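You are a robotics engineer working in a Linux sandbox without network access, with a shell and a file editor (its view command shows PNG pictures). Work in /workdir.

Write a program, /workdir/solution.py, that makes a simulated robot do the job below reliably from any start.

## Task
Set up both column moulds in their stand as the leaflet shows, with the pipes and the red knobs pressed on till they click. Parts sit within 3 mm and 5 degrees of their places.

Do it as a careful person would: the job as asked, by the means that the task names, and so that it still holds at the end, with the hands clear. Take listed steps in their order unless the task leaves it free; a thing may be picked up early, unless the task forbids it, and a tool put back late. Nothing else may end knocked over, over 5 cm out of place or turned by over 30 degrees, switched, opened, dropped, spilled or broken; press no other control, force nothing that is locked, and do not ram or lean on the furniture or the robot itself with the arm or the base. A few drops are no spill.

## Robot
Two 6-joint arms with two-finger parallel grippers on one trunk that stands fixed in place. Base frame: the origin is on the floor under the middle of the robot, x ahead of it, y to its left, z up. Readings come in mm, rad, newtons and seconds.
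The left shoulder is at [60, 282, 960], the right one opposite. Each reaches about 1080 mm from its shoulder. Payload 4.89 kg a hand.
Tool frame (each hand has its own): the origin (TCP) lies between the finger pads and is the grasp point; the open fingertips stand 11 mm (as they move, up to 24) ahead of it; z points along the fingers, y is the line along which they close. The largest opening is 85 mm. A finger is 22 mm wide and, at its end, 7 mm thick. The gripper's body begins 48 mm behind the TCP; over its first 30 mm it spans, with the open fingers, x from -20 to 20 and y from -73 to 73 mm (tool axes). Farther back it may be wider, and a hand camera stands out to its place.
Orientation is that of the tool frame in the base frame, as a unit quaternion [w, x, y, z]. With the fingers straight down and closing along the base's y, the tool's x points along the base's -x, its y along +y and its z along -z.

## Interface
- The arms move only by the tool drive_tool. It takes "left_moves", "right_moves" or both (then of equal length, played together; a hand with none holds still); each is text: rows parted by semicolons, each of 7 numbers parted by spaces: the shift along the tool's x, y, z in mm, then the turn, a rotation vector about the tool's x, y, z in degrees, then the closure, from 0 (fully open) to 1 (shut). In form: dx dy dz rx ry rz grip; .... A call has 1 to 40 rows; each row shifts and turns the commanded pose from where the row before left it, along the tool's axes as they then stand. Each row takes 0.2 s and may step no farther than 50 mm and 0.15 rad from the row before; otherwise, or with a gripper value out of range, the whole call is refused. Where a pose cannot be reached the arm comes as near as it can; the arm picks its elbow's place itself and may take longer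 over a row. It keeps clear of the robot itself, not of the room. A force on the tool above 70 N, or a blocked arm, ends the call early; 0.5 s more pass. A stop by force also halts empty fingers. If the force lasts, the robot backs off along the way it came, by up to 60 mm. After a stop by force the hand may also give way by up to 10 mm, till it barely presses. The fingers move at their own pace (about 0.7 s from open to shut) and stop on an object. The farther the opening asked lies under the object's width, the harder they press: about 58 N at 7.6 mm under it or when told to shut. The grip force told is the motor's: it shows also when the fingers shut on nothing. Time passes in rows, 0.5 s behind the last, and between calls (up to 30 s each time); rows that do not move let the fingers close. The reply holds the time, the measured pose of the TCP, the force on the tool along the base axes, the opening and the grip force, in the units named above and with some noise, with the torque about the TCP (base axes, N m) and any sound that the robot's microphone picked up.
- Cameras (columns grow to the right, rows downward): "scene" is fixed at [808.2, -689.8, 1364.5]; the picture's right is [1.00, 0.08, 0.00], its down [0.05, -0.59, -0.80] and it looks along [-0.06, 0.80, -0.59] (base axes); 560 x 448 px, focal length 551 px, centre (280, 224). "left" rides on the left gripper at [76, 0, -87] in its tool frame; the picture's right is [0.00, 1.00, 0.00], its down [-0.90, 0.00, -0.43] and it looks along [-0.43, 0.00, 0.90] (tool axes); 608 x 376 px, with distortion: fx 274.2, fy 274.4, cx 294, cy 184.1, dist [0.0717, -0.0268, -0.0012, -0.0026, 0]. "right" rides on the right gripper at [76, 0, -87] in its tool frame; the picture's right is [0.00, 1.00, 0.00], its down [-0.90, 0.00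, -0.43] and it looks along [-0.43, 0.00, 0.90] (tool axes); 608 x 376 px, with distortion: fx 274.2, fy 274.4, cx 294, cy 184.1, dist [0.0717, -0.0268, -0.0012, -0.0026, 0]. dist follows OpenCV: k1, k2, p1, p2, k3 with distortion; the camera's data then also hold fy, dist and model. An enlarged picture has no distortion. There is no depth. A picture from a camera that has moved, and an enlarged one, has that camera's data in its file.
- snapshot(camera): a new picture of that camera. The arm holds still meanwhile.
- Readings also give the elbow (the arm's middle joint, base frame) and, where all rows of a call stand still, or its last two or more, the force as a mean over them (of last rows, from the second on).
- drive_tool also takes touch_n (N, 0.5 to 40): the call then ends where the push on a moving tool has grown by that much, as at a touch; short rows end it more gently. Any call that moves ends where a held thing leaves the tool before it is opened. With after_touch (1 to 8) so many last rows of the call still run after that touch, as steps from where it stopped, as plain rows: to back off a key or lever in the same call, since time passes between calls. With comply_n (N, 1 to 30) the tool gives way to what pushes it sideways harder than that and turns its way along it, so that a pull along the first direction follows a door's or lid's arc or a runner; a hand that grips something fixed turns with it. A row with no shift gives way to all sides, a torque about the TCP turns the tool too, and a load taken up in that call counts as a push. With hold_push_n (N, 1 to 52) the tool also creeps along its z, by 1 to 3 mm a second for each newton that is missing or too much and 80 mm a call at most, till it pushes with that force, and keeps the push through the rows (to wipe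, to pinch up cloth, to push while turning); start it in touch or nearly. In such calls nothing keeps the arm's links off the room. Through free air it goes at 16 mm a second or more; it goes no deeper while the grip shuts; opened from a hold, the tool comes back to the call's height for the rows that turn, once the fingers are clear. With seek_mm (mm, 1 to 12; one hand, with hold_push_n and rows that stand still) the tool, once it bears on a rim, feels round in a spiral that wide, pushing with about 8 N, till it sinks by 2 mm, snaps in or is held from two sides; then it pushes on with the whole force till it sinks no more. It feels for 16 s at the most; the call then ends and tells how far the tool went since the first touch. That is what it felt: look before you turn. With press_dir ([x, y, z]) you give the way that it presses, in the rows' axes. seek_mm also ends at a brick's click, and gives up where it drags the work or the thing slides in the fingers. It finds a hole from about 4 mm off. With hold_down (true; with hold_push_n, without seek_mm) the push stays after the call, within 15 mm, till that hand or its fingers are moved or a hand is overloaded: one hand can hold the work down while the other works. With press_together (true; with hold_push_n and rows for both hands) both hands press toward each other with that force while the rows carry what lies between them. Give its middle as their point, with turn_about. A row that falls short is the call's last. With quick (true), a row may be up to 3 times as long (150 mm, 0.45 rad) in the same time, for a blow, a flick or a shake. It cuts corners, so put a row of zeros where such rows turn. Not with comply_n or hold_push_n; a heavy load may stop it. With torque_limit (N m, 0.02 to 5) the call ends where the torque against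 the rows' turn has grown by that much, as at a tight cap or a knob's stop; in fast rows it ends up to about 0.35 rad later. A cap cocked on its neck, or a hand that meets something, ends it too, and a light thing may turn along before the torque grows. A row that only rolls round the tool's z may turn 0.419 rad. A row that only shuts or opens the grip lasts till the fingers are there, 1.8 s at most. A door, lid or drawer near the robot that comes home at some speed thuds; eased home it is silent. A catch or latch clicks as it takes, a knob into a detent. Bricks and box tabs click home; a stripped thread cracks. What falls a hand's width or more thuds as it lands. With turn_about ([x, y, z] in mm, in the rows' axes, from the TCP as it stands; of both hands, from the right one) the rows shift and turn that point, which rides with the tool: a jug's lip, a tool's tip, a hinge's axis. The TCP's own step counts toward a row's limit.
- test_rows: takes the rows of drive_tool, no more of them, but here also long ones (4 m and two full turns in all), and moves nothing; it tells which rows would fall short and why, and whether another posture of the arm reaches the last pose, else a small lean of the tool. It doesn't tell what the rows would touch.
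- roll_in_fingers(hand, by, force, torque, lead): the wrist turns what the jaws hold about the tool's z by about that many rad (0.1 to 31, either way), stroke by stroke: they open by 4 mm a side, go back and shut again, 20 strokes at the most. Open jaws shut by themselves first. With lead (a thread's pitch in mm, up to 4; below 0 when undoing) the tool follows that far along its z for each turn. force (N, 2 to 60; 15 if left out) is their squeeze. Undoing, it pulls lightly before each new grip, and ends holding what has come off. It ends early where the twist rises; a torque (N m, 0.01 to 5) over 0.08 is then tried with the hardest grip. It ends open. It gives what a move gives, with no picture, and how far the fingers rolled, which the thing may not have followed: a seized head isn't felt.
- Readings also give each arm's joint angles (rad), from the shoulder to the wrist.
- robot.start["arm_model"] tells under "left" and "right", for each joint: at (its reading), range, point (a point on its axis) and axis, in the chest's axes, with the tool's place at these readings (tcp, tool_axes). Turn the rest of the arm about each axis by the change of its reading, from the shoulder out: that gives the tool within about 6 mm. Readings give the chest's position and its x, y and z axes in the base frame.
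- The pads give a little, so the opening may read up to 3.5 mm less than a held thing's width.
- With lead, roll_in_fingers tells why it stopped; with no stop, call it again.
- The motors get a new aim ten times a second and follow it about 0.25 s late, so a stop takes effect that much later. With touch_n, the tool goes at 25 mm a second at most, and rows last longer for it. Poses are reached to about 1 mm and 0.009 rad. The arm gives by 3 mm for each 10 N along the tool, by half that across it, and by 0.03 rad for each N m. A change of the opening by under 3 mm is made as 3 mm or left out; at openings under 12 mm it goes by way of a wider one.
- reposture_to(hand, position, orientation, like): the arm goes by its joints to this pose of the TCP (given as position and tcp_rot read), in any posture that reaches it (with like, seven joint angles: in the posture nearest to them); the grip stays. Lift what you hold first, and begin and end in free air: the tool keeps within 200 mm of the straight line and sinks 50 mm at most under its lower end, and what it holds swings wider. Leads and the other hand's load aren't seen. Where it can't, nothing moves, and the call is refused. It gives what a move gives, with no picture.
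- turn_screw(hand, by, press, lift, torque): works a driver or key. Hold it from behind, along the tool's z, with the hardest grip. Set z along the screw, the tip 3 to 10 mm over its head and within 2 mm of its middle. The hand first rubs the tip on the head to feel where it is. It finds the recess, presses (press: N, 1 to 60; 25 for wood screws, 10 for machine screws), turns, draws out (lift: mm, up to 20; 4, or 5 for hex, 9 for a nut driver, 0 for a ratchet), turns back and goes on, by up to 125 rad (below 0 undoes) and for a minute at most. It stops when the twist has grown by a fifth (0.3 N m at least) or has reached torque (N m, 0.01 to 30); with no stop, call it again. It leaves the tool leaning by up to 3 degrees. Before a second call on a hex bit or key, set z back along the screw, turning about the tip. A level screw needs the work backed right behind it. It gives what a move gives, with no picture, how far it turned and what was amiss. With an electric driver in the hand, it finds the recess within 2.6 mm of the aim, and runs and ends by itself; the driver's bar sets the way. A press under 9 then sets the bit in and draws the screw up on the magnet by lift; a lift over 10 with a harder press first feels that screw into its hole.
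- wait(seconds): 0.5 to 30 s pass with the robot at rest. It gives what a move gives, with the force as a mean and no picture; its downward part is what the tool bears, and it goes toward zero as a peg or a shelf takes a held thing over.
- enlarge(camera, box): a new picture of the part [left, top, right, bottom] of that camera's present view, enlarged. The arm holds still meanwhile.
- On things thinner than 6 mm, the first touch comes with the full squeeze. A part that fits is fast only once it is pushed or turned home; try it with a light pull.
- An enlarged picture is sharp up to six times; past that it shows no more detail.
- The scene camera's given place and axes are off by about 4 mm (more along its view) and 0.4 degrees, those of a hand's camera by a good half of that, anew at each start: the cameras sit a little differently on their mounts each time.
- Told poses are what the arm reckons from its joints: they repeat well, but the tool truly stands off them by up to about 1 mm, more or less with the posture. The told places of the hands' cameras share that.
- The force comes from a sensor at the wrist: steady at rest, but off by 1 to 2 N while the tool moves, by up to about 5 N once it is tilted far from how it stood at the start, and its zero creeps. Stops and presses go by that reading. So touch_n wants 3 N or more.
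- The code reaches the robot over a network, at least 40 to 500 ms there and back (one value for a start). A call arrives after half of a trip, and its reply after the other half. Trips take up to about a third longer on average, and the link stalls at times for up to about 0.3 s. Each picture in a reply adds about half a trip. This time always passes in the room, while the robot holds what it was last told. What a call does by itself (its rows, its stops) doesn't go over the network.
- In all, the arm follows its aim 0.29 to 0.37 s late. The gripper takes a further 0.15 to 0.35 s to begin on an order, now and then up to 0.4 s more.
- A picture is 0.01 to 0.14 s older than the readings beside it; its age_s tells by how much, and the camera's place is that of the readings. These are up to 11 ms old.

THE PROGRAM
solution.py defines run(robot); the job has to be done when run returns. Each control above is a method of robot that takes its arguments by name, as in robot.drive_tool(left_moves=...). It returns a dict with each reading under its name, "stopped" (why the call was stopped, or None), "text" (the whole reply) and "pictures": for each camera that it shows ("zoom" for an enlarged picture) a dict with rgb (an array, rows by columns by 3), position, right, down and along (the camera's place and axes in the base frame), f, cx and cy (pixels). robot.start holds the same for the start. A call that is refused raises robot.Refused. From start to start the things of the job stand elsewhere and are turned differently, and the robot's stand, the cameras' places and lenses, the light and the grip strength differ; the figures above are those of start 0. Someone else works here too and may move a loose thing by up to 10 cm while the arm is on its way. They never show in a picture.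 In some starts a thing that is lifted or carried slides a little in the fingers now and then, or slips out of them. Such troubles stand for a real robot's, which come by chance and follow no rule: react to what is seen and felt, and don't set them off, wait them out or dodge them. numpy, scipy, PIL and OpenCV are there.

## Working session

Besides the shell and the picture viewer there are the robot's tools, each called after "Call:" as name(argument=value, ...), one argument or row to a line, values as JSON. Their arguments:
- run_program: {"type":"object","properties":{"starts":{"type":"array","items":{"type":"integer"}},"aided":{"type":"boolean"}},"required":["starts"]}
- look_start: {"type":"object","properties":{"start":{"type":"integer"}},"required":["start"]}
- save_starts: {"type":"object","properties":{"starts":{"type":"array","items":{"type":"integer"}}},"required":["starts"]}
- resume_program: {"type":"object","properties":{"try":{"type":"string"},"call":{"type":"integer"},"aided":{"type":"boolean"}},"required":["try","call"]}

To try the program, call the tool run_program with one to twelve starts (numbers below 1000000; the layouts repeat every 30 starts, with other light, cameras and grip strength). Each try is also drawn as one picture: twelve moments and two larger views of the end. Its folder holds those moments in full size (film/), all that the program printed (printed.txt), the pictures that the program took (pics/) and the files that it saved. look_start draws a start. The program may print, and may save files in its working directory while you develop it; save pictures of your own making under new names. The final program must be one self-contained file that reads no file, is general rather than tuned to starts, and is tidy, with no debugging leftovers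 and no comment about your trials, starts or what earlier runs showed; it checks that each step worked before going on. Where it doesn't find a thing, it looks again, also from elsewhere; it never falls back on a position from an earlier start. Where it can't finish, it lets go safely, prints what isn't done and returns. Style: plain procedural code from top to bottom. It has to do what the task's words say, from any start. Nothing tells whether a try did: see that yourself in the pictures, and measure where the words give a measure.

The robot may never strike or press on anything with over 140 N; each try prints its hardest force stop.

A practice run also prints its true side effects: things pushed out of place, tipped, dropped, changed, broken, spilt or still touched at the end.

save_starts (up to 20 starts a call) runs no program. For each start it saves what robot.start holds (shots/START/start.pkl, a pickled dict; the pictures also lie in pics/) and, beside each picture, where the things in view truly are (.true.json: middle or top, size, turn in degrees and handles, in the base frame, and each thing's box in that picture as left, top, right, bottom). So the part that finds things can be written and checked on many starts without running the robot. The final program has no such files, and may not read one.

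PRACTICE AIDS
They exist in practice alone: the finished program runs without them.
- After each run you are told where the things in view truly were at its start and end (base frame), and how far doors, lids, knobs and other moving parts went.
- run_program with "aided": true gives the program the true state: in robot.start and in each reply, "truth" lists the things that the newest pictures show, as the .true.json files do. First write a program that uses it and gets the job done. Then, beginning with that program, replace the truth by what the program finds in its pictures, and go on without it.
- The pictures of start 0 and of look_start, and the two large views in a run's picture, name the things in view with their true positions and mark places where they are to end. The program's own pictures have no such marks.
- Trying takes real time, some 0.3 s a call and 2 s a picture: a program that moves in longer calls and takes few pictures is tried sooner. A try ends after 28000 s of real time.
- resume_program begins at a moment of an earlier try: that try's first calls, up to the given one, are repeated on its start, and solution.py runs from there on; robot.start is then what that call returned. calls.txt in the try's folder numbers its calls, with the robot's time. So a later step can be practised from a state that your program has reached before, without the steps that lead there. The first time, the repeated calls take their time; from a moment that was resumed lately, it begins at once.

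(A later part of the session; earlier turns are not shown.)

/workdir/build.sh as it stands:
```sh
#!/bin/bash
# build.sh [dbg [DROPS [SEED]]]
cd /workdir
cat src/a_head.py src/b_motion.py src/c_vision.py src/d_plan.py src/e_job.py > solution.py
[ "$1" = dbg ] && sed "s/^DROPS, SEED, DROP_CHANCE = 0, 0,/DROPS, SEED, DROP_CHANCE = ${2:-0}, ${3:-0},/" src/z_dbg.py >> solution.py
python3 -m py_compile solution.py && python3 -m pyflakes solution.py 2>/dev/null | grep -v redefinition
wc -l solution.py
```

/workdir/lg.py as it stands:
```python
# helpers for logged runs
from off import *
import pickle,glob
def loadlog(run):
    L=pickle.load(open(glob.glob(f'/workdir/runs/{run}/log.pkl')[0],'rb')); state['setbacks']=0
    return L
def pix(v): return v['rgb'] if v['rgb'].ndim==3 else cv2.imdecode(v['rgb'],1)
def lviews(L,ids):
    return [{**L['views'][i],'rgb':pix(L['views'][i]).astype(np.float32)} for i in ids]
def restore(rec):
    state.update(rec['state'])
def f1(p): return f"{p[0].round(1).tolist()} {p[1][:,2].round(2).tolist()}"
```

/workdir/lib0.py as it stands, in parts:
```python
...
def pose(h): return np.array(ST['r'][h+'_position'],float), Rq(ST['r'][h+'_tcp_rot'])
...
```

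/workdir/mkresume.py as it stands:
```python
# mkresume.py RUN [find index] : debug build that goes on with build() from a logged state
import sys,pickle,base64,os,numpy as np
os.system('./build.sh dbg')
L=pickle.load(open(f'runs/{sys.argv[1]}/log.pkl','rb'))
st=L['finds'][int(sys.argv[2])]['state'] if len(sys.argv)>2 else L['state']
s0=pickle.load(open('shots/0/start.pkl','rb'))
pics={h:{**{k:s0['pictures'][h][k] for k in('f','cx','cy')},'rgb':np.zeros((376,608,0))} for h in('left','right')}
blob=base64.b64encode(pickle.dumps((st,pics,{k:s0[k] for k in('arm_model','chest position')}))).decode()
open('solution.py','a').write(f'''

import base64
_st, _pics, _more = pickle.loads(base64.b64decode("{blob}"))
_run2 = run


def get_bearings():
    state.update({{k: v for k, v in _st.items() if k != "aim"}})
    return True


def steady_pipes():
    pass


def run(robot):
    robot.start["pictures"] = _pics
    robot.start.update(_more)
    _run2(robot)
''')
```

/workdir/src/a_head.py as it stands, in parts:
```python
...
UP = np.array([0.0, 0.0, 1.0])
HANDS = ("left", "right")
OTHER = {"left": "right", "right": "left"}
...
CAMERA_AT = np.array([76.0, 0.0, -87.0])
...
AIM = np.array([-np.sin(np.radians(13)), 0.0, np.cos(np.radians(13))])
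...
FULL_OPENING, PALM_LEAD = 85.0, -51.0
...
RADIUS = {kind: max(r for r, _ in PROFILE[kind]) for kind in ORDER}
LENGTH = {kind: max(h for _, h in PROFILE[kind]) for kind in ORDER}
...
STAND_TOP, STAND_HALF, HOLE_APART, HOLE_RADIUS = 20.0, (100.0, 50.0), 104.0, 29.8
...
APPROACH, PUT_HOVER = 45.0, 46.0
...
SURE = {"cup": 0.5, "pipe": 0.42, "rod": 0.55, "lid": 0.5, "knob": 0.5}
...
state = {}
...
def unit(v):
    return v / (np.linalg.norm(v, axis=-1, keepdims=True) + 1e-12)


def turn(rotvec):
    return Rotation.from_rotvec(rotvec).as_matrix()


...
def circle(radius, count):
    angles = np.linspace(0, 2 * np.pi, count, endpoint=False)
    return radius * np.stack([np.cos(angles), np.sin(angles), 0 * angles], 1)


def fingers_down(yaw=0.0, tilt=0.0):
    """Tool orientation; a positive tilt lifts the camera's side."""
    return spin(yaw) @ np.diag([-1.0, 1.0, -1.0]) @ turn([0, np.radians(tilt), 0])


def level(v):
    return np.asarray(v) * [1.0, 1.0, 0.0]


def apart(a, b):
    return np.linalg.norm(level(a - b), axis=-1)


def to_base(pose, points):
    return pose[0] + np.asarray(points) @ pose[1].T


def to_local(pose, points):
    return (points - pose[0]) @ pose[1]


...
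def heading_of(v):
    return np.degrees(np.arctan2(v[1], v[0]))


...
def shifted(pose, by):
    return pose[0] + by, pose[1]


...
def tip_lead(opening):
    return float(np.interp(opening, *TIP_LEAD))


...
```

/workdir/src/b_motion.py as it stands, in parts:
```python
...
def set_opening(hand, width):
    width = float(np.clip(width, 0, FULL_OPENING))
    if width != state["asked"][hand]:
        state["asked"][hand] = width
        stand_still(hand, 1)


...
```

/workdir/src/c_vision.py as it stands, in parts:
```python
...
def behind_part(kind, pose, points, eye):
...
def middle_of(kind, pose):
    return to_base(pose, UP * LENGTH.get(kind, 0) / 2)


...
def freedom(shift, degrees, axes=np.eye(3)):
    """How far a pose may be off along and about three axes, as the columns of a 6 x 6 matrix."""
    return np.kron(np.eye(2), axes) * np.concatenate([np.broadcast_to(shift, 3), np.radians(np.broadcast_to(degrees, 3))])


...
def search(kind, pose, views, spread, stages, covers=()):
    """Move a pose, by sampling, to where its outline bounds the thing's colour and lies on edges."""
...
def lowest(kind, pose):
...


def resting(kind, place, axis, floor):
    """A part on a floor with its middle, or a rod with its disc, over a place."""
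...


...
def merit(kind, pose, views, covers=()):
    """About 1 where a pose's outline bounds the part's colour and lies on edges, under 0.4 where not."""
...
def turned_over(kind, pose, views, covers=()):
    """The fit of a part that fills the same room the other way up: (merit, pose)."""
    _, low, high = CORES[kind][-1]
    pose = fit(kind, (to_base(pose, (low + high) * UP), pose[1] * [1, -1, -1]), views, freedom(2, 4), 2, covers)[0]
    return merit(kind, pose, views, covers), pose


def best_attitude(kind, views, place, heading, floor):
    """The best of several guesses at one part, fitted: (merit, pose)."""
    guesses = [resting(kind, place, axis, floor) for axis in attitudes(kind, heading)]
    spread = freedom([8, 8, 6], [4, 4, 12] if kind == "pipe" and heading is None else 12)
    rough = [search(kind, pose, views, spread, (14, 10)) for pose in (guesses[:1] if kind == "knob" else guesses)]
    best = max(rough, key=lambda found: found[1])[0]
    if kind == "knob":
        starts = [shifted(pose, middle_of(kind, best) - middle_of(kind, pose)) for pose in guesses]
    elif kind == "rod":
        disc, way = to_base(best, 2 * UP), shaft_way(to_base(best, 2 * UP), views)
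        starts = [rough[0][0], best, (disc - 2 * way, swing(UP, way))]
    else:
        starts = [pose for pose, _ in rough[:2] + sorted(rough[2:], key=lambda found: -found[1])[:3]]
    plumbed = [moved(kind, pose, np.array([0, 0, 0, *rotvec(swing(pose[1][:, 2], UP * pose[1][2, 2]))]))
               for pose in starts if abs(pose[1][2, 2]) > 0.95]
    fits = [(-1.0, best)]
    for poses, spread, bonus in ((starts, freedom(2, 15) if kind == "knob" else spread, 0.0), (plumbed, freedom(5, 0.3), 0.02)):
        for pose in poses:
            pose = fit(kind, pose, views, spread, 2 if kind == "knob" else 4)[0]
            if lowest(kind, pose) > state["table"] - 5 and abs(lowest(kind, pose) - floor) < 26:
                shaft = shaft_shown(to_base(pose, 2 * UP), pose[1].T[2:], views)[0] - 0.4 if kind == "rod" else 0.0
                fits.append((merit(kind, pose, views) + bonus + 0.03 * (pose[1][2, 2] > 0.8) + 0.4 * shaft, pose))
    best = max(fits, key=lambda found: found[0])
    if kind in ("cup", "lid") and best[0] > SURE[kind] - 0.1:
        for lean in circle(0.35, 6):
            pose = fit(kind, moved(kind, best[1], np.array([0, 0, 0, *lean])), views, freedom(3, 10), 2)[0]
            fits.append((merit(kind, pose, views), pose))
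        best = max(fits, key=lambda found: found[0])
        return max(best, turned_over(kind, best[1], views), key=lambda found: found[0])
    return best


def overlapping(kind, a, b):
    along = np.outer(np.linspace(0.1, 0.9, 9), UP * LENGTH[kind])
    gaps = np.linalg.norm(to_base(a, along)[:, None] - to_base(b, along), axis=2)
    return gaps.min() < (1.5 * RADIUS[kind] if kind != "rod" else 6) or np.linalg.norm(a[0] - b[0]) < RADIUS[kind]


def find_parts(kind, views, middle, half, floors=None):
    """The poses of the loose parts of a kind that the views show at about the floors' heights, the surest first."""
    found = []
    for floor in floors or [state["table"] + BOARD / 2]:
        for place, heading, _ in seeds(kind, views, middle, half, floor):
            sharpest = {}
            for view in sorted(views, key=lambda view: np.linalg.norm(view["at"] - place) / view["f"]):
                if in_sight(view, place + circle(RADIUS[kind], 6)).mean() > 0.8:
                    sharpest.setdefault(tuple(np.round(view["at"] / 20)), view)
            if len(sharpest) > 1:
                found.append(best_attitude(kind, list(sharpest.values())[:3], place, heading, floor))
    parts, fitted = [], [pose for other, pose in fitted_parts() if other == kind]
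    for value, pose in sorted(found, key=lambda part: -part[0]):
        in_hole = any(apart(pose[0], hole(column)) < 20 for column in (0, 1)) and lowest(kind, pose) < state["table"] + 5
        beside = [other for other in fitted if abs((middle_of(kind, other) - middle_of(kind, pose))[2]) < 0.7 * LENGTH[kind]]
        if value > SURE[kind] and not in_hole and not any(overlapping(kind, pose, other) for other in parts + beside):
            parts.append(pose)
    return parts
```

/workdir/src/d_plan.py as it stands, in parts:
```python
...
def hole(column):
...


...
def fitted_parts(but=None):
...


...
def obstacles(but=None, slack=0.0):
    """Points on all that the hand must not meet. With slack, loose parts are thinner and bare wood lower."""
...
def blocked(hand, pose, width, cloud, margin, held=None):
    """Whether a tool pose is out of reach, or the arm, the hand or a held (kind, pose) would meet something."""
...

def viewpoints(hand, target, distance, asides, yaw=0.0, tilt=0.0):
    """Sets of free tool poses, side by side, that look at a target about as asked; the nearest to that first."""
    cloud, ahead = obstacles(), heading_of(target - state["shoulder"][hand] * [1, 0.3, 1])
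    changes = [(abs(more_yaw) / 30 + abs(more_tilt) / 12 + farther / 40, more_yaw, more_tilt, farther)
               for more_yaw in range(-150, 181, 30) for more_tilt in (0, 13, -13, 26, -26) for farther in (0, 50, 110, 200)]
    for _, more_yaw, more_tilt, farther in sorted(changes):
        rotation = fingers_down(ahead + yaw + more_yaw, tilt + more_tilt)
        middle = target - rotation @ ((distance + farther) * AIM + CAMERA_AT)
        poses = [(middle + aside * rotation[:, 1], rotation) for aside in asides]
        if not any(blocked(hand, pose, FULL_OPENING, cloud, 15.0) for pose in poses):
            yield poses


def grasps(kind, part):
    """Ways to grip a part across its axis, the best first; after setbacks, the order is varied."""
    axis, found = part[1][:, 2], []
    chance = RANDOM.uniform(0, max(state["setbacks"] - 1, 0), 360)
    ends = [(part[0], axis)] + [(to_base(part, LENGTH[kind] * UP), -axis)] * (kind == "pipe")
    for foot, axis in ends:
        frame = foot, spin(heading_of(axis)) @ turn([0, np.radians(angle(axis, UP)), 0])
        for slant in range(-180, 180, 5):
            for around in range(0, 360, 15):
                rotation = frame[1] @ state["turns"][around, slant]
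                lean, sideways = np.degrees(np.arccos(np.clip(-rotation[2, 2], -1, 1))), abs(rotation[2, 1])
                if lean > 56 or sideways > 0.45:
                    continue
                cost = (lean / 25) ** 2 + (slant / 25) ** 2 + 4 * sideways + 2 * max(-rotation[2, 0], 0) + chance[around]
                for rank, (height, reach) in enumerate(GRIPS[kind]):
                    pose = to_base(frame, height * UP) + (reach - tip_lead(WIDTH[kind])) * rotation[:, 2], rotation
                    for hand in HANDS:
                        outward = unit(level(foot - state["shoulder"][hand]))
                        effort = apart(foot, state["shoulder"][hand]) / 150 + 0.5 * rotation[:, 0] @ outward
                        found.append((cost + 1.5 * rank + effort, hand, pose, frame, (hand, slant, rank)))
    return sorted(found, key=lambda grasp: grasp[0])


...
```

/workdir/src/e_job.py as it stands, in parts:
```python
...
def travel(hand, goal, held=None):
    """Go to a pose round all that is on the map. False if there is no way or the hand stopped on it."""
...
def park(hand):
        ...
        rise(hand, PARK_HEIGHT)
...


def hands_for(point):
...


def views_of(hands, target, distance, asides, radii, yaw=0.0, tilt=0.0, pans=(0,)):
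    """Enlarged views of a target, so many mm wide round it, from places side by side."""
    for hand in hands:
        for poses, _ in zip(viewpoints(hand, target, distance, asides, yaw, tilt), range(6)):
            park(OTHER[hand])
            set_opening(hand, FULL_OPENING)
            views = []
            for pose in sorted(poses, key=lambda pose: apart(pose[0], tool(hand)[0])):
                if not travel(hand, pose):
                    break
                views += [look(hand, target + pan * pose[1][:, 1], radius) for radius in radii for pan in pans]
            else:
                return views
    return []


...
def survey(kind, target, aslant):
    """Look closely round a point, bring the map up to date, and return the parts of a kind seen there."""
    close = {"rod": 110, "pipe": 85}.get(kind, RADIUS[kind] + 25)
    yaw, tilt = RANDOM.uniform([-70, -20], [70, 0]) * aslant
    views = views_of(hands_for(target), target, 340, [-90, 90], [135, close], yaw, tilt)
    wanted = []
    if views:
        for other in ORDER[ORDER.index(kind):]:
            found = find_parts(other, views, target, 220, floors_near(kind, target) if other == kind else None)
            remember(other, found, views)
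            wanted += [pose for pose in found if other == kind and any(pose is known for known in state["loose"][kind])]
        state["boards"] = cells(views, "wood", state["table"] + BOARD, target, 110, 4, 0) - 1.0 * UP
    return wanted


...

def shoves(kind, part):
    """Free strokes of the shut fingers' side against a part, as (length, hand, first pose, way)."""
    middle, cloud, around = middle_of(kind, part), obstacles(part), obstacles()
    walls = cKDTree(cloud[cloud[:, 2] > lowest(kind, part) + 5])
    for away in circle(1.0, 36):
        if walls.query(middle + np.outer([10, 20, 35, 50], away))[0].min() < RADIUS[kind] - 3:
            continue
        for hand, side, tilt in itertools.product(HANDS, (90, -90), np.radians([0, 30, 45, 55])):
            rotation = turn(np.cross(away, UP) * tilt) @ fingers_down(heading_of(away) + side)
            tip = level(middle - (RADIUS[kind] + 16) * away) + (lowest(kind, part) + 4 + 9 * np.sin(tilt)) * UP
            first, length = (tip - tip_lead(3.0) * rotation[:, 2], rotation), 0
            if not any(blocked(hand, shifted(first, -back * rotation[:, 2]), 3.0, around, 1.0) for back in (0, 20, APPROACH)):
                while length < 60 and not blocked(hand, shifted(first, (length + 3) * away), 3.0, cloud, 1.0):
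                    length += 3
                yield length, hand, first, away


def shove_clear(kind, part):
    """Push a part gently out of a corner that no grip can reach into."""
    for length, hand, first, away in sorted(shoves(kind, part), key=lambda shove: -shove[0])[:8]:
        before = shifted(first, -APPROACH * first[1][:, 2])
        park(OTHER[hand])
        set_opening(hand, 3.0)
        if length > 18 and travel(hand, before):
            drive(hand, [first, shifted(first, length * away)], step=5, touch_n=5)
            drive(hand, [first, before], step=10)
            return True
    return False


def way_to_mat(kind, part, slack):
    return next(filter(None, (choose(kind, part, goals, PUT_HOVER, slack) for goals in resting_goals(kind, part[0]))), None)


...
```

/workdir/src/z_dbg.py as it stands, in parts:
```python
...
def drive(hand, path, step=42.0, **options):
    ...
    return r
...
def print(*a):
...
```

Call:
resume_program(
  try="031_start131",
  call=959,
  aided=true,
)

```text
start 131: the program ran to its end; ended at 2725 s after 349 calls; force stops 0; side effects: none; picture: runs/032_start131/film.png
truly, at the start (base frame, mm): column stand middle [473.0, 26.0, 750.0], turned -11.0 degrees; end cup middle [354.0, 431.0, 761.0], turned -96.0 degrees; pull rod middle [502.0, -174.0, 826.0], turned 158.0 degrees; guide lid middle [377.0, -139.0, 758.0], turned -87.0 degrees; end cup middle [286.0, 286.0, 760.0], turned 161.0 degrees; pull rod middle [472.0, -238.0, 826.0], turned -87.0 degrees; guide lid middle [293.0, -174.0, 758.0], turned -42.0 degrees; column pipe middle [544.0, 289.0, 765.0], turned 19.0 degrees; pull knob middle [277.0, -53.0, 751.0], turned 4.0 degrees; column pipe middle [417.0, 346.0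, 774.0], turned -106.0 degrees; pull knob middle [299.0, -247.0, 760.0], turned 93.0 degrees; face cloth middle [561.0, -507.0, 760.0], its own corners [[581.0, -433.0, 745.0], [505.0, -496.0, 743.0], [539.0, -650.0, 743.0], [658.0, -446.0, 745.0]], 35% lying open; column mould leaflet middle [723.0, 62.0, 873.0], turned -87.0 degrees; pipe board middle [400.0, 374.0, 744.0], turned -96.0 degrees; rod board middle [384.0, -190.0, 744.0], turned -87.0 degrees
truly, at the end (base frame, mm): column stand middle [473.0, 26.0, 750.0], turned -11.0 degrees; end cup middle [524.0, 16.0, 760.0], turned -148.0 degrees; pull rod middle [422.0, 37.0, 829.0], turned 178.0 degrees; guide lid middle [422.0, 37.0, 864.0], turned -79.0 degrees; end cup middle [421.0, 37.0, 760.0], turned 141.0 degrees; guide lid middle [525.0, 16.0, 864.0], turned -172.0 degrees; column pipe middle [421.0, 37.0, 807.0], turned 8.0 degrees; pull knob middle [525.0, 17.0, 906.0], turned -130.0 degrees; column pipe middle [524.0, 16.0, 807.0], turned 162.0 degrees; pull knob middle [452.0, 10.0, 772.0], turned 66.0 degrees; face cloth middle [561.0, -507.0, 760.0], its own corners [[581.0, -433.0, 745.0], [505.0, -496.0, 743.0], [539.0, -650.0, 743.0], [658.0, -446.0, 745.0]], 35% lying open; pipe board middle [400.0, 374.0, 744.0], turned -96.0 degrees
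cpu 142s rss 182 Not done: knob of mould 2 | roll_clear! search_table!
```

```bash
cd /workdir; grep -v "choose" runs/032_start131/trace.txt | cut -c1-210 | head -50
```

```text
2073  survey(knob,[461.9,22.5,772.9],0) -> [<[452.4,27.9,772.2] z[0.9,-0.43,-0.01]>] [7s]
2073   touch([459.9,16.5,784.1]) -> None [0s]
2073   touch([463.0,22.8,784.1]) -> None [0s]
2073  roll_clear(knob,<[452.4,27.9,772.2] z[0.9,-0.43,-0.01]>) -> False [0s]
      drive left {'touch_n': 5} at [474.8,36.3,786.5] off [4.9,4.2,1.1] F[0.7, 1.4, 3.6] op 2.4 stopped in row 21 (left hand): the force on the tool changed
2120  shove_clear(knob,<[452.4,27.9,772.2] z[0.9,-0.43,-0.01]>) -> True [2s]
2120 fit_one(knob,1) -> None [30s]
2133  survey(knob,[462.3,23.1,772.1],1) -> [] [4s]
2146  survey(knob,[462.3,23.1,772.1],True) -> [] [4s]
2213   survey(knob,[451.4,11.3,772.3],1) -> [] [5s]
2229   survey(knob,[451.4,11.3,772.3],True) -> [] [10s]
2422  search_table(knob) -> False [48s]
2422 fit_one(knob,1) -> None [59s]
2438  survey(knob,[462.3,23.1,772.1],1) -> [] [7s]
2454  survey(knob,[462.3,23.1,772.1],True) -> [] [5s]
2512   survey(knob,[451.3,11.0,773.2],1) -> [] [8s]
2529   survey(knob,[451.3,11.0,773.2],True) -> [] [7s]
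2720  search_table(knob) -> False [38s]
2720 fit_one(knob,1) -> None [52s]
Not done: knob of mould 2
```

```bash
cd /workdir; cp -r src src_031; python3 - <<'EOF'
p='src/c_vision.py'; s=open(p).read()
a=s.index('def best_attitude('); b=s.index('def overlapping(')
body=s[a:b]
body=body.replace('''    guesses = [resting(''','''    covers = [cover for cover in fitted_parts() if cover[0] != kind and apart(cover[1][0], place) < 200]
    guesses = [resting(''')
body=body.replace('search(kind, pose, views, spread, (14, 10))','search(kind, pose, views, spread, (14, 10), covers)')
body=body.replace('2 if kind == "knob" else 4)[0]','2 if kind == "knob" else 4, covers)[0]')
body=body.replace('merit(kind, pose, views)','merit(kind, pose, views, covers)')
body=body.replace('freedom(3, 10), 2)[0]','freedom(3, 10), 2, covers)[0]')
body=body.replace('turned_over(kind, best[1], views)','turned_over(kind, best[1], views, covers)')
s=s[:a]+body+s[b:]; open(p,'w').write(s)

p='src/d_plan.py'; s=open(p).read()
old=s[s.index('def viewpoints('):s.index('def grasps(')]
new='''def viewpoints(hand, target, distance, asides, yaw, tilt, covers):
    """Sets of free tool poses, side by side, that see a target past some covers; the nearest to what is asked first."""
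    cloud, ahead = obstacles(), heading_of(target - state["shoulder"][hand] * [1, 0.3, 1])
    changes = [(abs(more_yaw) / 30 + abs(more_tilt) / 12 + farther / 40, more_yaw, more_tilt, farther)
               for more_yaw in range(-150, 181, 30) for more_tilt in (0, 13, -13, 26, -26) for farther in (0, 50, 110, 200)]
    for _, more_yaw, more_tilt, farther in sorted(changes):
        rotation = fingers_down(ahead + yaw + more_yaw, tilt + more_tilt)
        middle = target - rotation @ ((distance + farther) * AIM + CAMERA_AT)
        poses = [(middle + aside * rotation[:, 1], rotation) for aside in asides]
        hidden = (behind_part(*cover, target + circle(8.0, 6), to_base(pose, CAMERA_AT)) for cover in covers for pose in poses)
        if all(points.sum() < 2 for points in hidden) and not any(blocked(hand, pose, FULL_OPENING, cloud, 15.0) for pose in poses):
            yield poses


'''
s=s.replace(old,new); open(p,'w').write(s)

p='src/e_job.py'; s=open(p).read()
s=s.replace('yaw=0.0, tilt=0.0, pans=(0,)):','yaw=0.0, tilt=0.0, pans=(0,), covers=()):')
s=s.replace('viewpoints(hand, target, distance, asides, yaw, tilt), range(6))','viewpoints(hand, target, distance, asides, yaw, tilt, covers), range(6))')
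old='''    views = views_of(hands_for(target), target, 340, [-90, 90], [135, close], yaw, tilt)
'''
new='''    covers = [cover for cover in fitted_parts() if apart(cover[1][0], target) > 36]
    views = views_of(hands_for(target), target, 340, [-90, 90], [135, close], yaw, tilt, covers=covers)
'''
assert old in s; s=s.replace(old,new)
old=s[s.index('def shoves('):s.index('def way_to_mat(')]
new='''def shoves(kind, part):
    """Free strokes of the shut fingers' side against a part, as (room that it gains, hand, first pose, last pose)."""
    middle, cloud, around = middle_of(kind, part), obstacles(part), obstacles()
    walls = cKDTree(cloud[cloud[:, 2] > lowest(kind, part) + 5])
    for away in circle(1.0, 36):
        room = walls.query(middle + np.outer(np.arange(60), away))[0]
        if room.min() < min(room[0], RADIUS[kind]) - 1:
            continue
        for hand, side, tilt in itertools.product(HANDS, (90, -90), np.radians([0, 30, 45, 55])):
            rotation = turn(np.cross(away, UP) * tilt) @ fingers_down(heading_of(away) + side)
            tip = level(middle - (RADIUS[kind] + 16) * away) + (lowest(kind, part) + 4 + 9 * np.sin(tilt)) * UP
            first, length = (tip - tip_lead(3.0) * rotation[:, 2], rotation), 0
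            if not any(blocked(hand, shifted(first, -back * rotation[:, 2]), 3.0, around, 1.0) for back in (0, 20, APPROACH)):
                while length < 66 and not blocked(hand, shifted(first, (length + 3) * away), 3.0, cloud, 1.0):
                    length += 3
                if length > 18:
                    yield room[length - 9] - room[0], hand, first, shifted(first, length * away)


def shove_clear(kind, part):
    """Push a part gently out of a corner that no grip can reach into."""
    for _, hand, first, last in sorted(shoves(kind, part), key=lambda shove: -shove[0])[:8]:
        before = shifted(first, -APPROACH * first[1][:, 2])
        park(OTHER[hand])
        set_opening(hand, 3.0)
        if travel(hand, before):
            drive(hand, [first, last], step=5, touch_n=5)
            drive(hand, [first, before], step=10)
            return True
    return False


'''
s=s.replace(old,new); open(p,'w').write(s)
EOF
cat > t31.py <<'EOF'
from lg import *
import time
L=loadlog('031_start131'); state.update(L['state'])
state['asked']={h:85 for h in HANDS}
for dx,dy in ((-11,-5),(0,0),(0,10),(8,-14),(-17,-20),(-25,-33),(0,-30),(0,-45)):
    part=resting('knob',to_base(state['stand'],[dx,dy,0]),unit(state['stand'][1]@[1,0.3,0]),state['stand'][0][2])
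    state['loose']['knob']=[part]
    t=time.time(); r=sorted(shoves('knob',part),key=lambda s:-s[0])
    print(dx,dy,len(r),f'{time.time()-t:.1f}s',[(round(a),h,p[1][:,2].round(2).tolist(),((q[0]-p[0])@state['stand'][1]).round().tolist()) for a,h,p,q in r[:2]])
# old surveys with covers
for i,F in enumerate(L['finds']):
    if F['kind']=='knob' and F['half']==220 and apart(F['middle'],np.array([461,23,0]))<10:
        restore(F); t=time.time(); r=find_parts('knob',lviews(L,F['views']),F['middle'],F['half'],F['floors'])
        print(i,[f1(p) for p in F['out']],'->',[f1(p) for p in r],f'{time.time()-t:.0f}s')
EOF
python3 t31.py
```

```text
-11 -5 17 1.6s [(2, 'left', [-0.28, -0.77, -0.57], [3.0, 21.0, 0.0]), (2, 'left', [-0.28, -0.77, -0.57], [3.0, 21.0, 0.0])]
0 0 42 2.9s [(11, 'left', [0.14, 0.81, -0.57], [1.0, -45.0, 0.0]), (11, 'left', [0.14, 0.81, -0.57], [1.0, -45.0, 0.0])]
0 10 49 3.8s [(11, 'left', [0.14, 0.81, -0.57], [1.0, -57.0, 0.0]), (11, 'left', [0.14, 0.81, -0.57], [1.0, -57.0, 0.0])]
8 -14 25 2.1s [(4, 'left', [0.14, -0.81, -0.57], [-10.0, 25.0, 0.0]), (4, 'right', [0.14, -0.81, -0.57], [-10.0, 25.0, 0.0])]
-17 -20 2 0.9s [(0, 'left', [-0.41, -0.71, -0.57], [8.0, 23.0, 0.0]), (0, 'left', [-0.41, -0.71, -0.57], [8.0, 23.0, 0.0])]
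-25 -33 0 0.7s []
0 -30 36 2.7s [(-2, 'left', [-0.14, -0.81, -0.57], [-1.0, 66.0, 0.0]), (-6, 'left', [-0.12, -0.7, -0.71], [-1.0, 57.0, 0.0])]
0 -45 26 2.2s [(-16, 'left', [-0.12, -0.7, -0.71], [-1.0, 66.0, 0.0]), (-16, 'left', [-0.14, -0.81, -0.57], [-1.0, 66.0, 0.0])]
57 ['[472.6, 18.0, 772.6] [-0.9, 0.44, -0.07]'] -> ['[452.4, 27.8, 771.8] [0.9, -0.43, 0.0]'] 6s
60 ['[452.7, 27.6, 770.8] [0.9, -0.43, 0.04]'] -> ['[452.3, 27.5, 771.7] [0.91, -0.4, -0.02]'] 8s
64 ['[468.6, 25.7, 760.9] [-0.46, -0.31, 0.83]'] -> ['[452.3, 27.7, 771.5] [0.91, -0.42, -0.02]'] 8s
65 [] -> ['[451.9, 27.5, 772.8] [0.9, -0.42, -0.08]'] 3s
66 ['[452.2, 27.7, 772.4] [0.9, -0.43, -0.01]'] -> ['[452.3, 27.8, 772.4] [0.9, -0.44, -0.01]'] 7s
69 [] -> ['[452.0, 28.0, 772.1] [0.9, -0.44, -0.0]'] 8s
70 [] -> ['[452.9, 29.4, 767.8] [0.89, -0.45, 0.01]'] 8s
72 ['[457.6, 12.3, 770.6] [0.39, 0.88, 0.28]'] -> ['[452.2, 27.7, 772.1] [0.9, -0.44, -0.02]'] 10s
73 ['[468.7, 26.1, 760.8] [-0.46, -0.35, 0.82]'] -> ['[452.5, 27.8, 771.3] [0.9, -0.43, 0.0]'] 8s
93 ['[472.5, 18.0, 773.1] [-0.9, 0.44, -0.08]'] -> ['[452.2, 27.7, 772.3] [0.91, -0.42, -0.0]'] 5s
96 ['[473.5, 17.1, 772.6] [-0.85, 0.48, -0.21]'] -> ['[452.6, 27.4, 771.2] [0.91, -0.41, -0.03]'] 6s
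97 [] -> ['[451.8, 28.6, 773.7] [0.91, -0.41, 0.03]'] 7s
98 [] -> ['[452.5, 27.7, 771.1] [0.9, -0.44, 0.03]'] 5s
101 [] -> ['[457.6, 12.9, 768.9] [0.47, 0.84, 0.28]', '[483.2, 19.0, 756.8] [-0.68, 0.55, -0.48]'] 2s
102 ['[471.8, 17.7, 772.6] [-0.9, 0.43, 0.03]'] -> ['[452.2, 27.7, 772.3] [0.9, -0.43, -0.03]', '[457.7, 38.1, 754.1] [0.86, -0.49, 0.11]'] 5s
```

```bash
cd /workdir; python3 - <<'EOF'
p='src/c_vision.py'; s=open(p).read()
old=s[s.index('        in_hole = any('):s.index('            parts.append(pose)\n    return parts')]
new='''        beside = [other for other in fitted if abs((middle_of(kind, other) - middle_of(kind, pose))[2]) < 0.7 * LENGTH[kind]]
        if value > SURE[kind] and not sunk(kind, pose) and not any(overlapping(kind, pose, other) for other in parts + beside):
'''
s=s.replace(old,new)
s=s.replace('''def find_parts(''','''def sunk(kind, pose):
    """Whether a pose lies in the stand's wood or under the floor of its holes, where no part can be."""
    middle = to_local(state["stand"], middle_of(kind, pose))
    in_hole = any(apart(pose[0], hole(column)) < 20 for column in (0, 1))
    return (abs(middle[:2]) < STAND_HALF).all() and middle[2] < -3 or in_hole and lowest(kind, pose) < state["table"] + 5


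def find_parts(''')
open(p,'w').write(s)
p='src/e_job.py'; s=open(p).read()
s=s.replace("                if length > 18:\n","                if length > 18 and room[length - 9] > room[0] - 3:\n"); open(p,'w').write(s)
EOF
python3 mkresume.py 031_start131
```

```text
1921 solution.py
```

Call:
resume_program(
  try="031_start131",
  call=959,
  aided=true,
)

```text
start 131: the program ran to its end; ended at 2661 s after 163 calls; force stops 0; side effects: none; picture: runs/033_start131/film.png
truly, at the start (base frame, mm): column stand middle [473.0, 26.0, 750.0], turned -11.0 degrees; end cup middle [354.0, 431.0, 761.0], turned -96.0 degrees; pull rod middle [502.0, -174.0, 826.0], turned 158.0 degrees; guide lid middle [377.0, -139.0, 758.0], turned -87.0 degrees; end cup middle [286.0, 286.0, 760.0], turned 161.0 degrees; pull rod middle [472.0, -238.0, 826.0], turned -87.0 degrees; guide lid middle [293.0, -174.0, 758.0], turned -42.0 degrees; column pipe middle [544.0, 289.0, 765.0], turned 19.0 degrees; pull knob middle [277.0, -53.0, 751.0], turned 4.0 degrees; column pipe middle [417.0, 346.0, 774.0], turned -106.0 degrees; pull knob middle [299.0, -247.0, 760.0], turned 93.0 degrees; face cloth middle [561.0, -507.0, 760.0], its own corners [[581.0, -433.0, 745.0], [505.0, -496.0, 743.0], [539.0, -650.0, 743.0], [658.0, -446.0, 745.0]], 35% lying open; column mould leaflet middle [723.0, 62.0, 873.0], turned -87.0 degrees; pipe board middle [400.0, 374.0, 744.0], turned -96.0 degrees; rod board middle [384.0, -190.0, 744.0], turned -87.0 degrees
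truly, at the end (base frame, mm): column stand middle [473.0, 26.0, 750.0], turned -11.0 degrees; end cup middle [524.0, 16.0, 760.0], turned -148.0 degrees; pull rod middle [423.0, 37.0, 829.0], turned 180.0 degrees; guide lid middle [423.0, 37.0, 864.0], turned -78.0 degrees; end cup middle [422.0, 37.0, 760.0], turned 142.0 degrees; pull rod middle [525.0, 17.0, 829.0], turned -83.0 degrees; guide lid middle [525.0, 16.0, 864.0], turned -172.0 degrees; column pipe middle [422.0, 37.0, 807.0], turned 9.0 degrees; pull knob middle [525.0, 17.0, 906.0], turned -130.0 degrees; column pipe middle [524.0, 16.0, 807.0], turned 162.0 degrees; pull knob middle [468.0, -8.0, 772.0], turned 78.0 degrees; face cloth middle [561.0, -507.0, 760.0], its own corners [[581.0, -433.0, 745.0], [505.0, -496.0, 743.0], [539.0, -650.0, 743.0], [658.0, -446.0, 745.0]], 35% lying open; pipe board middle [400.0, 374.0, 744.0], turned -96.0 degrees
cpu 264s rss 151 Not done: knob of mould 2 | roll_clear!
```

```bash
cd /workdir; grep -v "choose.*None\|touch(.*None" runs/033_start131/trace.txt | cut -c1-210 | head -50
```

```text
2073  survey(knob,[461.9,22.5,772.9],0) -> [<[452.3,27.7,772.1] z[0.9,-0.43,0.0]>] [17s]
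2073  roll_clear(knob,<[452.3,27.7,772.1] z[0.9,-0.43,0.0]>) -> False [0s]
      drive left {'touch_n': 5} at [470.6,45.6,786.0] off [0.3,0.2,0.6] F[1.3, 3.1, 6.0] op 2.4 None
2121  shove_clear(knob,<[452.3,27.7,772.1] z[0.9,-0.43,0.0]>) -> True [2s]
2121 fit_one(knob,1) -> None [35s]
2135  survey(knob,[462.2,23.1,772.1],1) -> [<[448.2,19.6,772.7] z[0.89,-0.46,-0.02]>] [14s]
2135  roll_clear(knob,<[448.2,19.6,772.7] z[0.89,-0.46,-0.02]>) -> False [0s]
      drive left {'touch_n': 5} at [444.4,-9.4,786.0] off [-0.2,-0.8,0.3] F[-0.5, 0.0, -0.2] op 3.6 None
2185  shove_clear(knob,<[448.2,19.6,772.7] z[0.89,-0.46,-0.02]>) -> True [1s]
2185 fit_one(knob,1) -> None [33s]
2203  survey(knob,[458.0,14.6,772.5],0) -> [<[452.7,29.6,771.1] z[0.88,-0.47,0.08]>] [15s]
2203  roll_clear(knob,<[452.7,29.6,771.1] z[0.88,-0.47,0.08]>) -> False [0s]
      drive left {'touch_n': 5} at [469.2,43.3,784.9] off [-0.3,-0.6,0.2] F[1.4, 1.8, 3.4] op 2.4 None
2248  shove_clear(knob,<[452.7,29.6,771.1] z[0.88,-0.47,0.08]>) -> True [1s]
2248 fit_one(knob,1) -> None [31s]
2264  survey(knob,[462.4,24.4,772.0],1) -> [<[436.9,-8.0,771.2] z[0.89,-0.44,0.12]>] [11s]
2290  survey(knob,[446.7,-12.8,772.5],1) -> [<[436.0,-6.3,771.2] z[0.9,-0.44,0.08]>] [6s]
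2290  roll_clear(knob,<[436.0,-6.3,771.2] z[0.9,-0.44,0.08]>) -> False [0s]
      drive left {'touch_n': 5} at [445.1,-11.4,786.7] off [-0.7,-0.2,-0.4] F[-0.5, -0.4, -0.3] op 3.2 None
2341  shove_clear(knob,<[436.0,-6.3,771.2] z[0.9,-0.44,0.08]>) -> True [1s]
2341 fit_one(knob,1) -> None [33s]
2363  survey(knob,[445.9,-11.2,772.1],0) -> [<[467.7,33.2,771.8] z[0.76,-0.65,0.06]>] [4s]
2385  survey(knob,[476.1,26.0,772.5],0) -> [<[468.4,31.9,771.4] z[0.78,-0.62,0.06]>] [8s]
2385  roll_clear(knob,<[468.4,31.9,771.4] z[0.78,-0.62,0.06]>) -> False [0s]
      drive left {'touch_n': 5} at [476.0,16.3,785.1] off [0.5,-0.2,0.1] F[-2.1, 0.9, -0.8] op 2.0 None
2430  shove_clear(knob,<[468.4,31.9,771.4] z[0.78,-0.62,0.06]>) -> True [2s]
2430 fit_one(knob,1) -> None [31s]
2447  survey(knob,[477.0,25.1,772.1],1) -> [<[468.1,56.2,769.4] z[0.93,-0.32,0.17]>] [7s]
2463  survey(knob,[478.4,52.7,771.3],1) -> [<[467.9,56.4,770.2] z[0.94,-0.31,0.16]>] [11s]
2463  roll_clear(knob,<[467.9,56.4,770.2] z[0.94,-0.31,0.16]>) -> False [0s]
      drive left {'touch_n': 5} at [482.5,79.0,784.3] off [7.4,44.0,-0.1] F[1.7, 0.7, 3.2] op 4.1 stopped in row 18 (left hand): the force on the tool changed
2506  shove_clear(knob,<[467.9,56.4,770.2] z[0.94,-0.31,0.16]>) -> True [2s]
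2506 fit_one(knob,1) -> None [33s]
2518  survey(knob,[478.2,53.0,771.9],0) -> [<[467.0,37.9,771.7] z[0.96,-0.26,-0.0]>] [11s]
2518  roll_clear(knob,<[467.0,37.9,771.7] z[0.96,-0.26,-0.0]>) -> False [0s]
      drive left {'touch_n': 5} at [476.1,31.3,785.0] off [-1.0,-0.5,0.1] F[1.8, 1.3, 3.3] op 2.8 None
2567  shove_clear(knob,<[467.0,37.9,771.7] z[0.96,-0.26,-0.0]>) -> True [2s]
2567 fit_one(knob,1) -> None [30s]
2579  survey(knob,[477.6,35.0,771.7],1) -> [<[460.1,1.6,771.8] z[0.98,-0.22,-0.01]>] [11s]
2606  survey(knob,[470.8,-0.8,771.7],1) -> [<[459.1,3.0,772.8] z[0.98,-0.22,-0.02]>] [8s]
2606  roll_clear(knob,<[459.1,3.0,772.8] z[0.98,-0.22,-0.02]>) -> False [0s]
      drive left {'touch_n': 5} at [475.0,27.1,786.4] off [0.5,0.2,0.7] F[2.5, 1.9, 3.3] op 4.1 None
2654  shove_clear(knob,<[459.1,3.0,772.8] z[0.98,-0.22,-0.02]>) -> True [3s]
2654 fit_one(knob,1) -> None [39s]
      drive left {} at [419.2,517.6,1132.8] off [-0.8,-2.4,2.8] F[-0.3, -0.4, 0.1] op 4.1 fell short
Not done: knob of mould 2
```

```bash
cd /workdir; python3 - <<'EOF'
p='src/e_job.py'; s=open(p).read()
old='''            drive(hand, [first, last], step=5, touch_n=5)
            drive(hand, [first, before], step=10)
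'''
new='''            if not drive(hand, [first], step=2, touch_n=5):
                drive(hand, [last], step=18)
            drive(hand, [first, before], step=10)
'''
assert old in s; s=s.replace(old,new)
s=s.replace('"""Push a part gently out of a corner that no grip can reach into."""','"""Give a part a short push, so that it rolls out of a corner that no grip can reach into."""')
s=s.replace("yield room[length - 9] - room[0], hand","yield room[length - 9] - room[0] + 0.1 * length, hand")
s=s.replace("as (room that it gains, hand, first pose, last pose)","as (promise, hand, first pose, last pose)")
open(p,'w').write(s)
EOF
python3 mkresume.py 031_start131
```

```text
1922 solution.py
```

Call:
resume_program(
  try="031_start131",
  call=959,
  aided=true,
)

```text
start 131: the program ran to its end; ended at 2308 s after 86 calls; force stops 0; side effects: none; picture: runs/034_start131/film.png
truly, at the start (base frame, mm): column stand middle [473.0, 26.0, 750.0], turned -11.0 degrees; end cup middle [354.0, 431.0, 761.0], turned -96.0 degrees; pull rod middle [502.0, -174.0, 826.0], turned 158.0 degrees; guide lid middle [377.0, -139.0, 758.0], turned -87.0 degrees; end cup middle [286.0, 286.0, 760.0], turned 161.0 degrees; pull rod middle [472.0, -238.0, 826.0], turned -87.0 degrees; guide lid middle [293.0, -174.0, 758.0], turned -42.0 degrees; column pipe middle [544.0, 289.0, 765.0], turned 19.0 degrees; pull knob middle [277.0, -53.0, 751.0], turned 4.0 degrees; column pipe middle [417.0, 346.0, 774.0], turned -106.0 degrees; pull knob middle [299.0, -247.0, 760.0], turned 93.0 degrees; face cloth middle [561.0, -507.0, 760.0], its own corners [[581.0, -433.0, 745.0], [505.0, -496.0, 743.0], [539.0, -650.0, 743.0], [658.0, -446.0, 745.0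]], 35% lying open; column mould leaflet middle [723.0, 62.0, 873.0], turned -87.0 degrees; pipe board middle [400.0, 374.0, 744.0], turned -96.0 degrees; rod board middle [384.0, -190.0, 744.0], turned -87.0 degrees
truly, at the end (base frame, mm): column stand middle [473.0, 26.0, 750.0], turned -11.0 degrees; end cup middle [524.0, 16.0, 760.0], turned -148.0 degrees; pull rod middle [422.0, 35.0, 829.0], turned 180.0 degrees; guide lid middle [422.0, 36.0, 864.0], turned -78.0 degrees; end cup middle [422.0, 36.0, 760.0], turned 142.0 degrees; pull rod middle [525.0, 17.0, 829.0], turned -83.0 degrees; guide lid middle [525.0, 16.0, 864.0], turned -172.0 degrees; column pipe middle [422.0, 36.0, 807.0], turned 9.0 degrees; pull knob middle [525.0, 17.0, 906.0], turned -130.0 degrees; column pipe middle [524.0, 16.0, 807.0], turned 162.0 degrees; pull knob middle [422.0, 35.0, 906.0], turned 108.0 degrees; face cloth middle [561.0, -507.0, 760.0], its own corners [[581.0, -433.0, 745.0], [505.0, -496.0, 743.0], [539.0, -650.0, 743.0], [658.0, -446.0, 745.0]], 35% lying open; pipe board middle [400.0, 374.0, 744.0], turned -96.0 degrees
cpu 80s rss 141 Both moulds are set up. | roll_clear!
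```

```bash
cd /workdir; grep -v "choose.*None\|touch(.*None\|roll_clear.*False\|#" runs/034_start131/trace.txt | cut -c1-190 | head -50
```

```text
2072  survey(knob,[461.9,22.5,772.9],0) -> [<[452.2,27.8,772.1] z[0.9,-0.43,-0.0]>] [14s]
      drive left {'touch_n': 5} at [478.3,67.3,784.5] off [-0.2,-0.7,-0.9] F[1.8, 1.7, 3.8] op 2.4 None
2121  shove_clear(knob,<[452.2,27.8,772.1] z[0.9,-0.43,-0.0]>) -> True [1s]
2121 fit_one(knob,1) -> None [30s]
2135  survey(knob,[462.2,23.1,772.1],1) -> [<[448.9,20.1,772.5] z[0.88,-0.48,-0.01]>] [13s]
      drive left {'touch_n': 5} at [443.0,-29.0,784.2] off [0.8,1.1,-1.4] F[-1.2, 1.0, -0.1] op 2.4 None
2186  shove_clear(knob,<[448.9,20.1,772.5] z[0.88,-0.48,-0.01]>) -> True [1s]
2186 fit_one(knob,1) -> None [30s]
2202  survey(knob,[458.6,14.8,772.4],0) -> [<[464.6,127.8,751.7] z[0.91,0.41,0.09]>] [11s]
2222  survey(knob,[474.6,132.3,752.7],0) -> [<[464.8,127.8,751.2] z[0.89,0.45,0.09]>] [7s]
2222  choose(knob,62.00,0.00) -> plan(left knob c10.4 w42.0 g<[481.8,136.3,767.5] z[-0.38,-0.19,-0.91]> held<[10.4,-0.0,22.8] z[-0.87,0.0,-0.5]> put<[412.3,46.4,914.5] z[0.61,-0.61,-0.5]>) [
2246  pick() -> True [0s]
2253   carry() -> True [0s]
2253   measure_held() -> True [0s]
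      drive left {'touch_n': 4} at [412.6,47.4,917.9] off [0.2,0.4,5.5] F[3.0, -1.0, 5.1] op 23.7 stopped in row 12 (left hand): the force on the tool changed
2269  insert() -> True [0s]
      drive left {'touch_n': 5} at [425.0,34.9,942.3] off [0.5,-0.7,12.0] F[-0.7, 0.5, 1.7] op 2.0 stopped in row 16 (left hand): the force on the tool changed
2282    touch([424.5,35.6,916.1]) -> left [0s]
       2288.2 heard: snap
      drive left {} at [423.8,35.1,980.2] off [-2.1,1.2,-10.9] F[-0.5, 0.6, 0.0] op 2.4 stopped in row 3 (left hand): the held thing left the tool; 
2292   press(left,knob,1,[15,24,32,39,45,51]) -> None [0s]
2302   is_seated(left,knob,1) -> True [0s]
2302  secure(knob,1) -> None [0s]
2302 fit_one(knob,1) -> None [20s]
Both moulds are set up.
```

```bash
cd /workdir; ./build.sh dbg
```

```text
1922 solution.py
```

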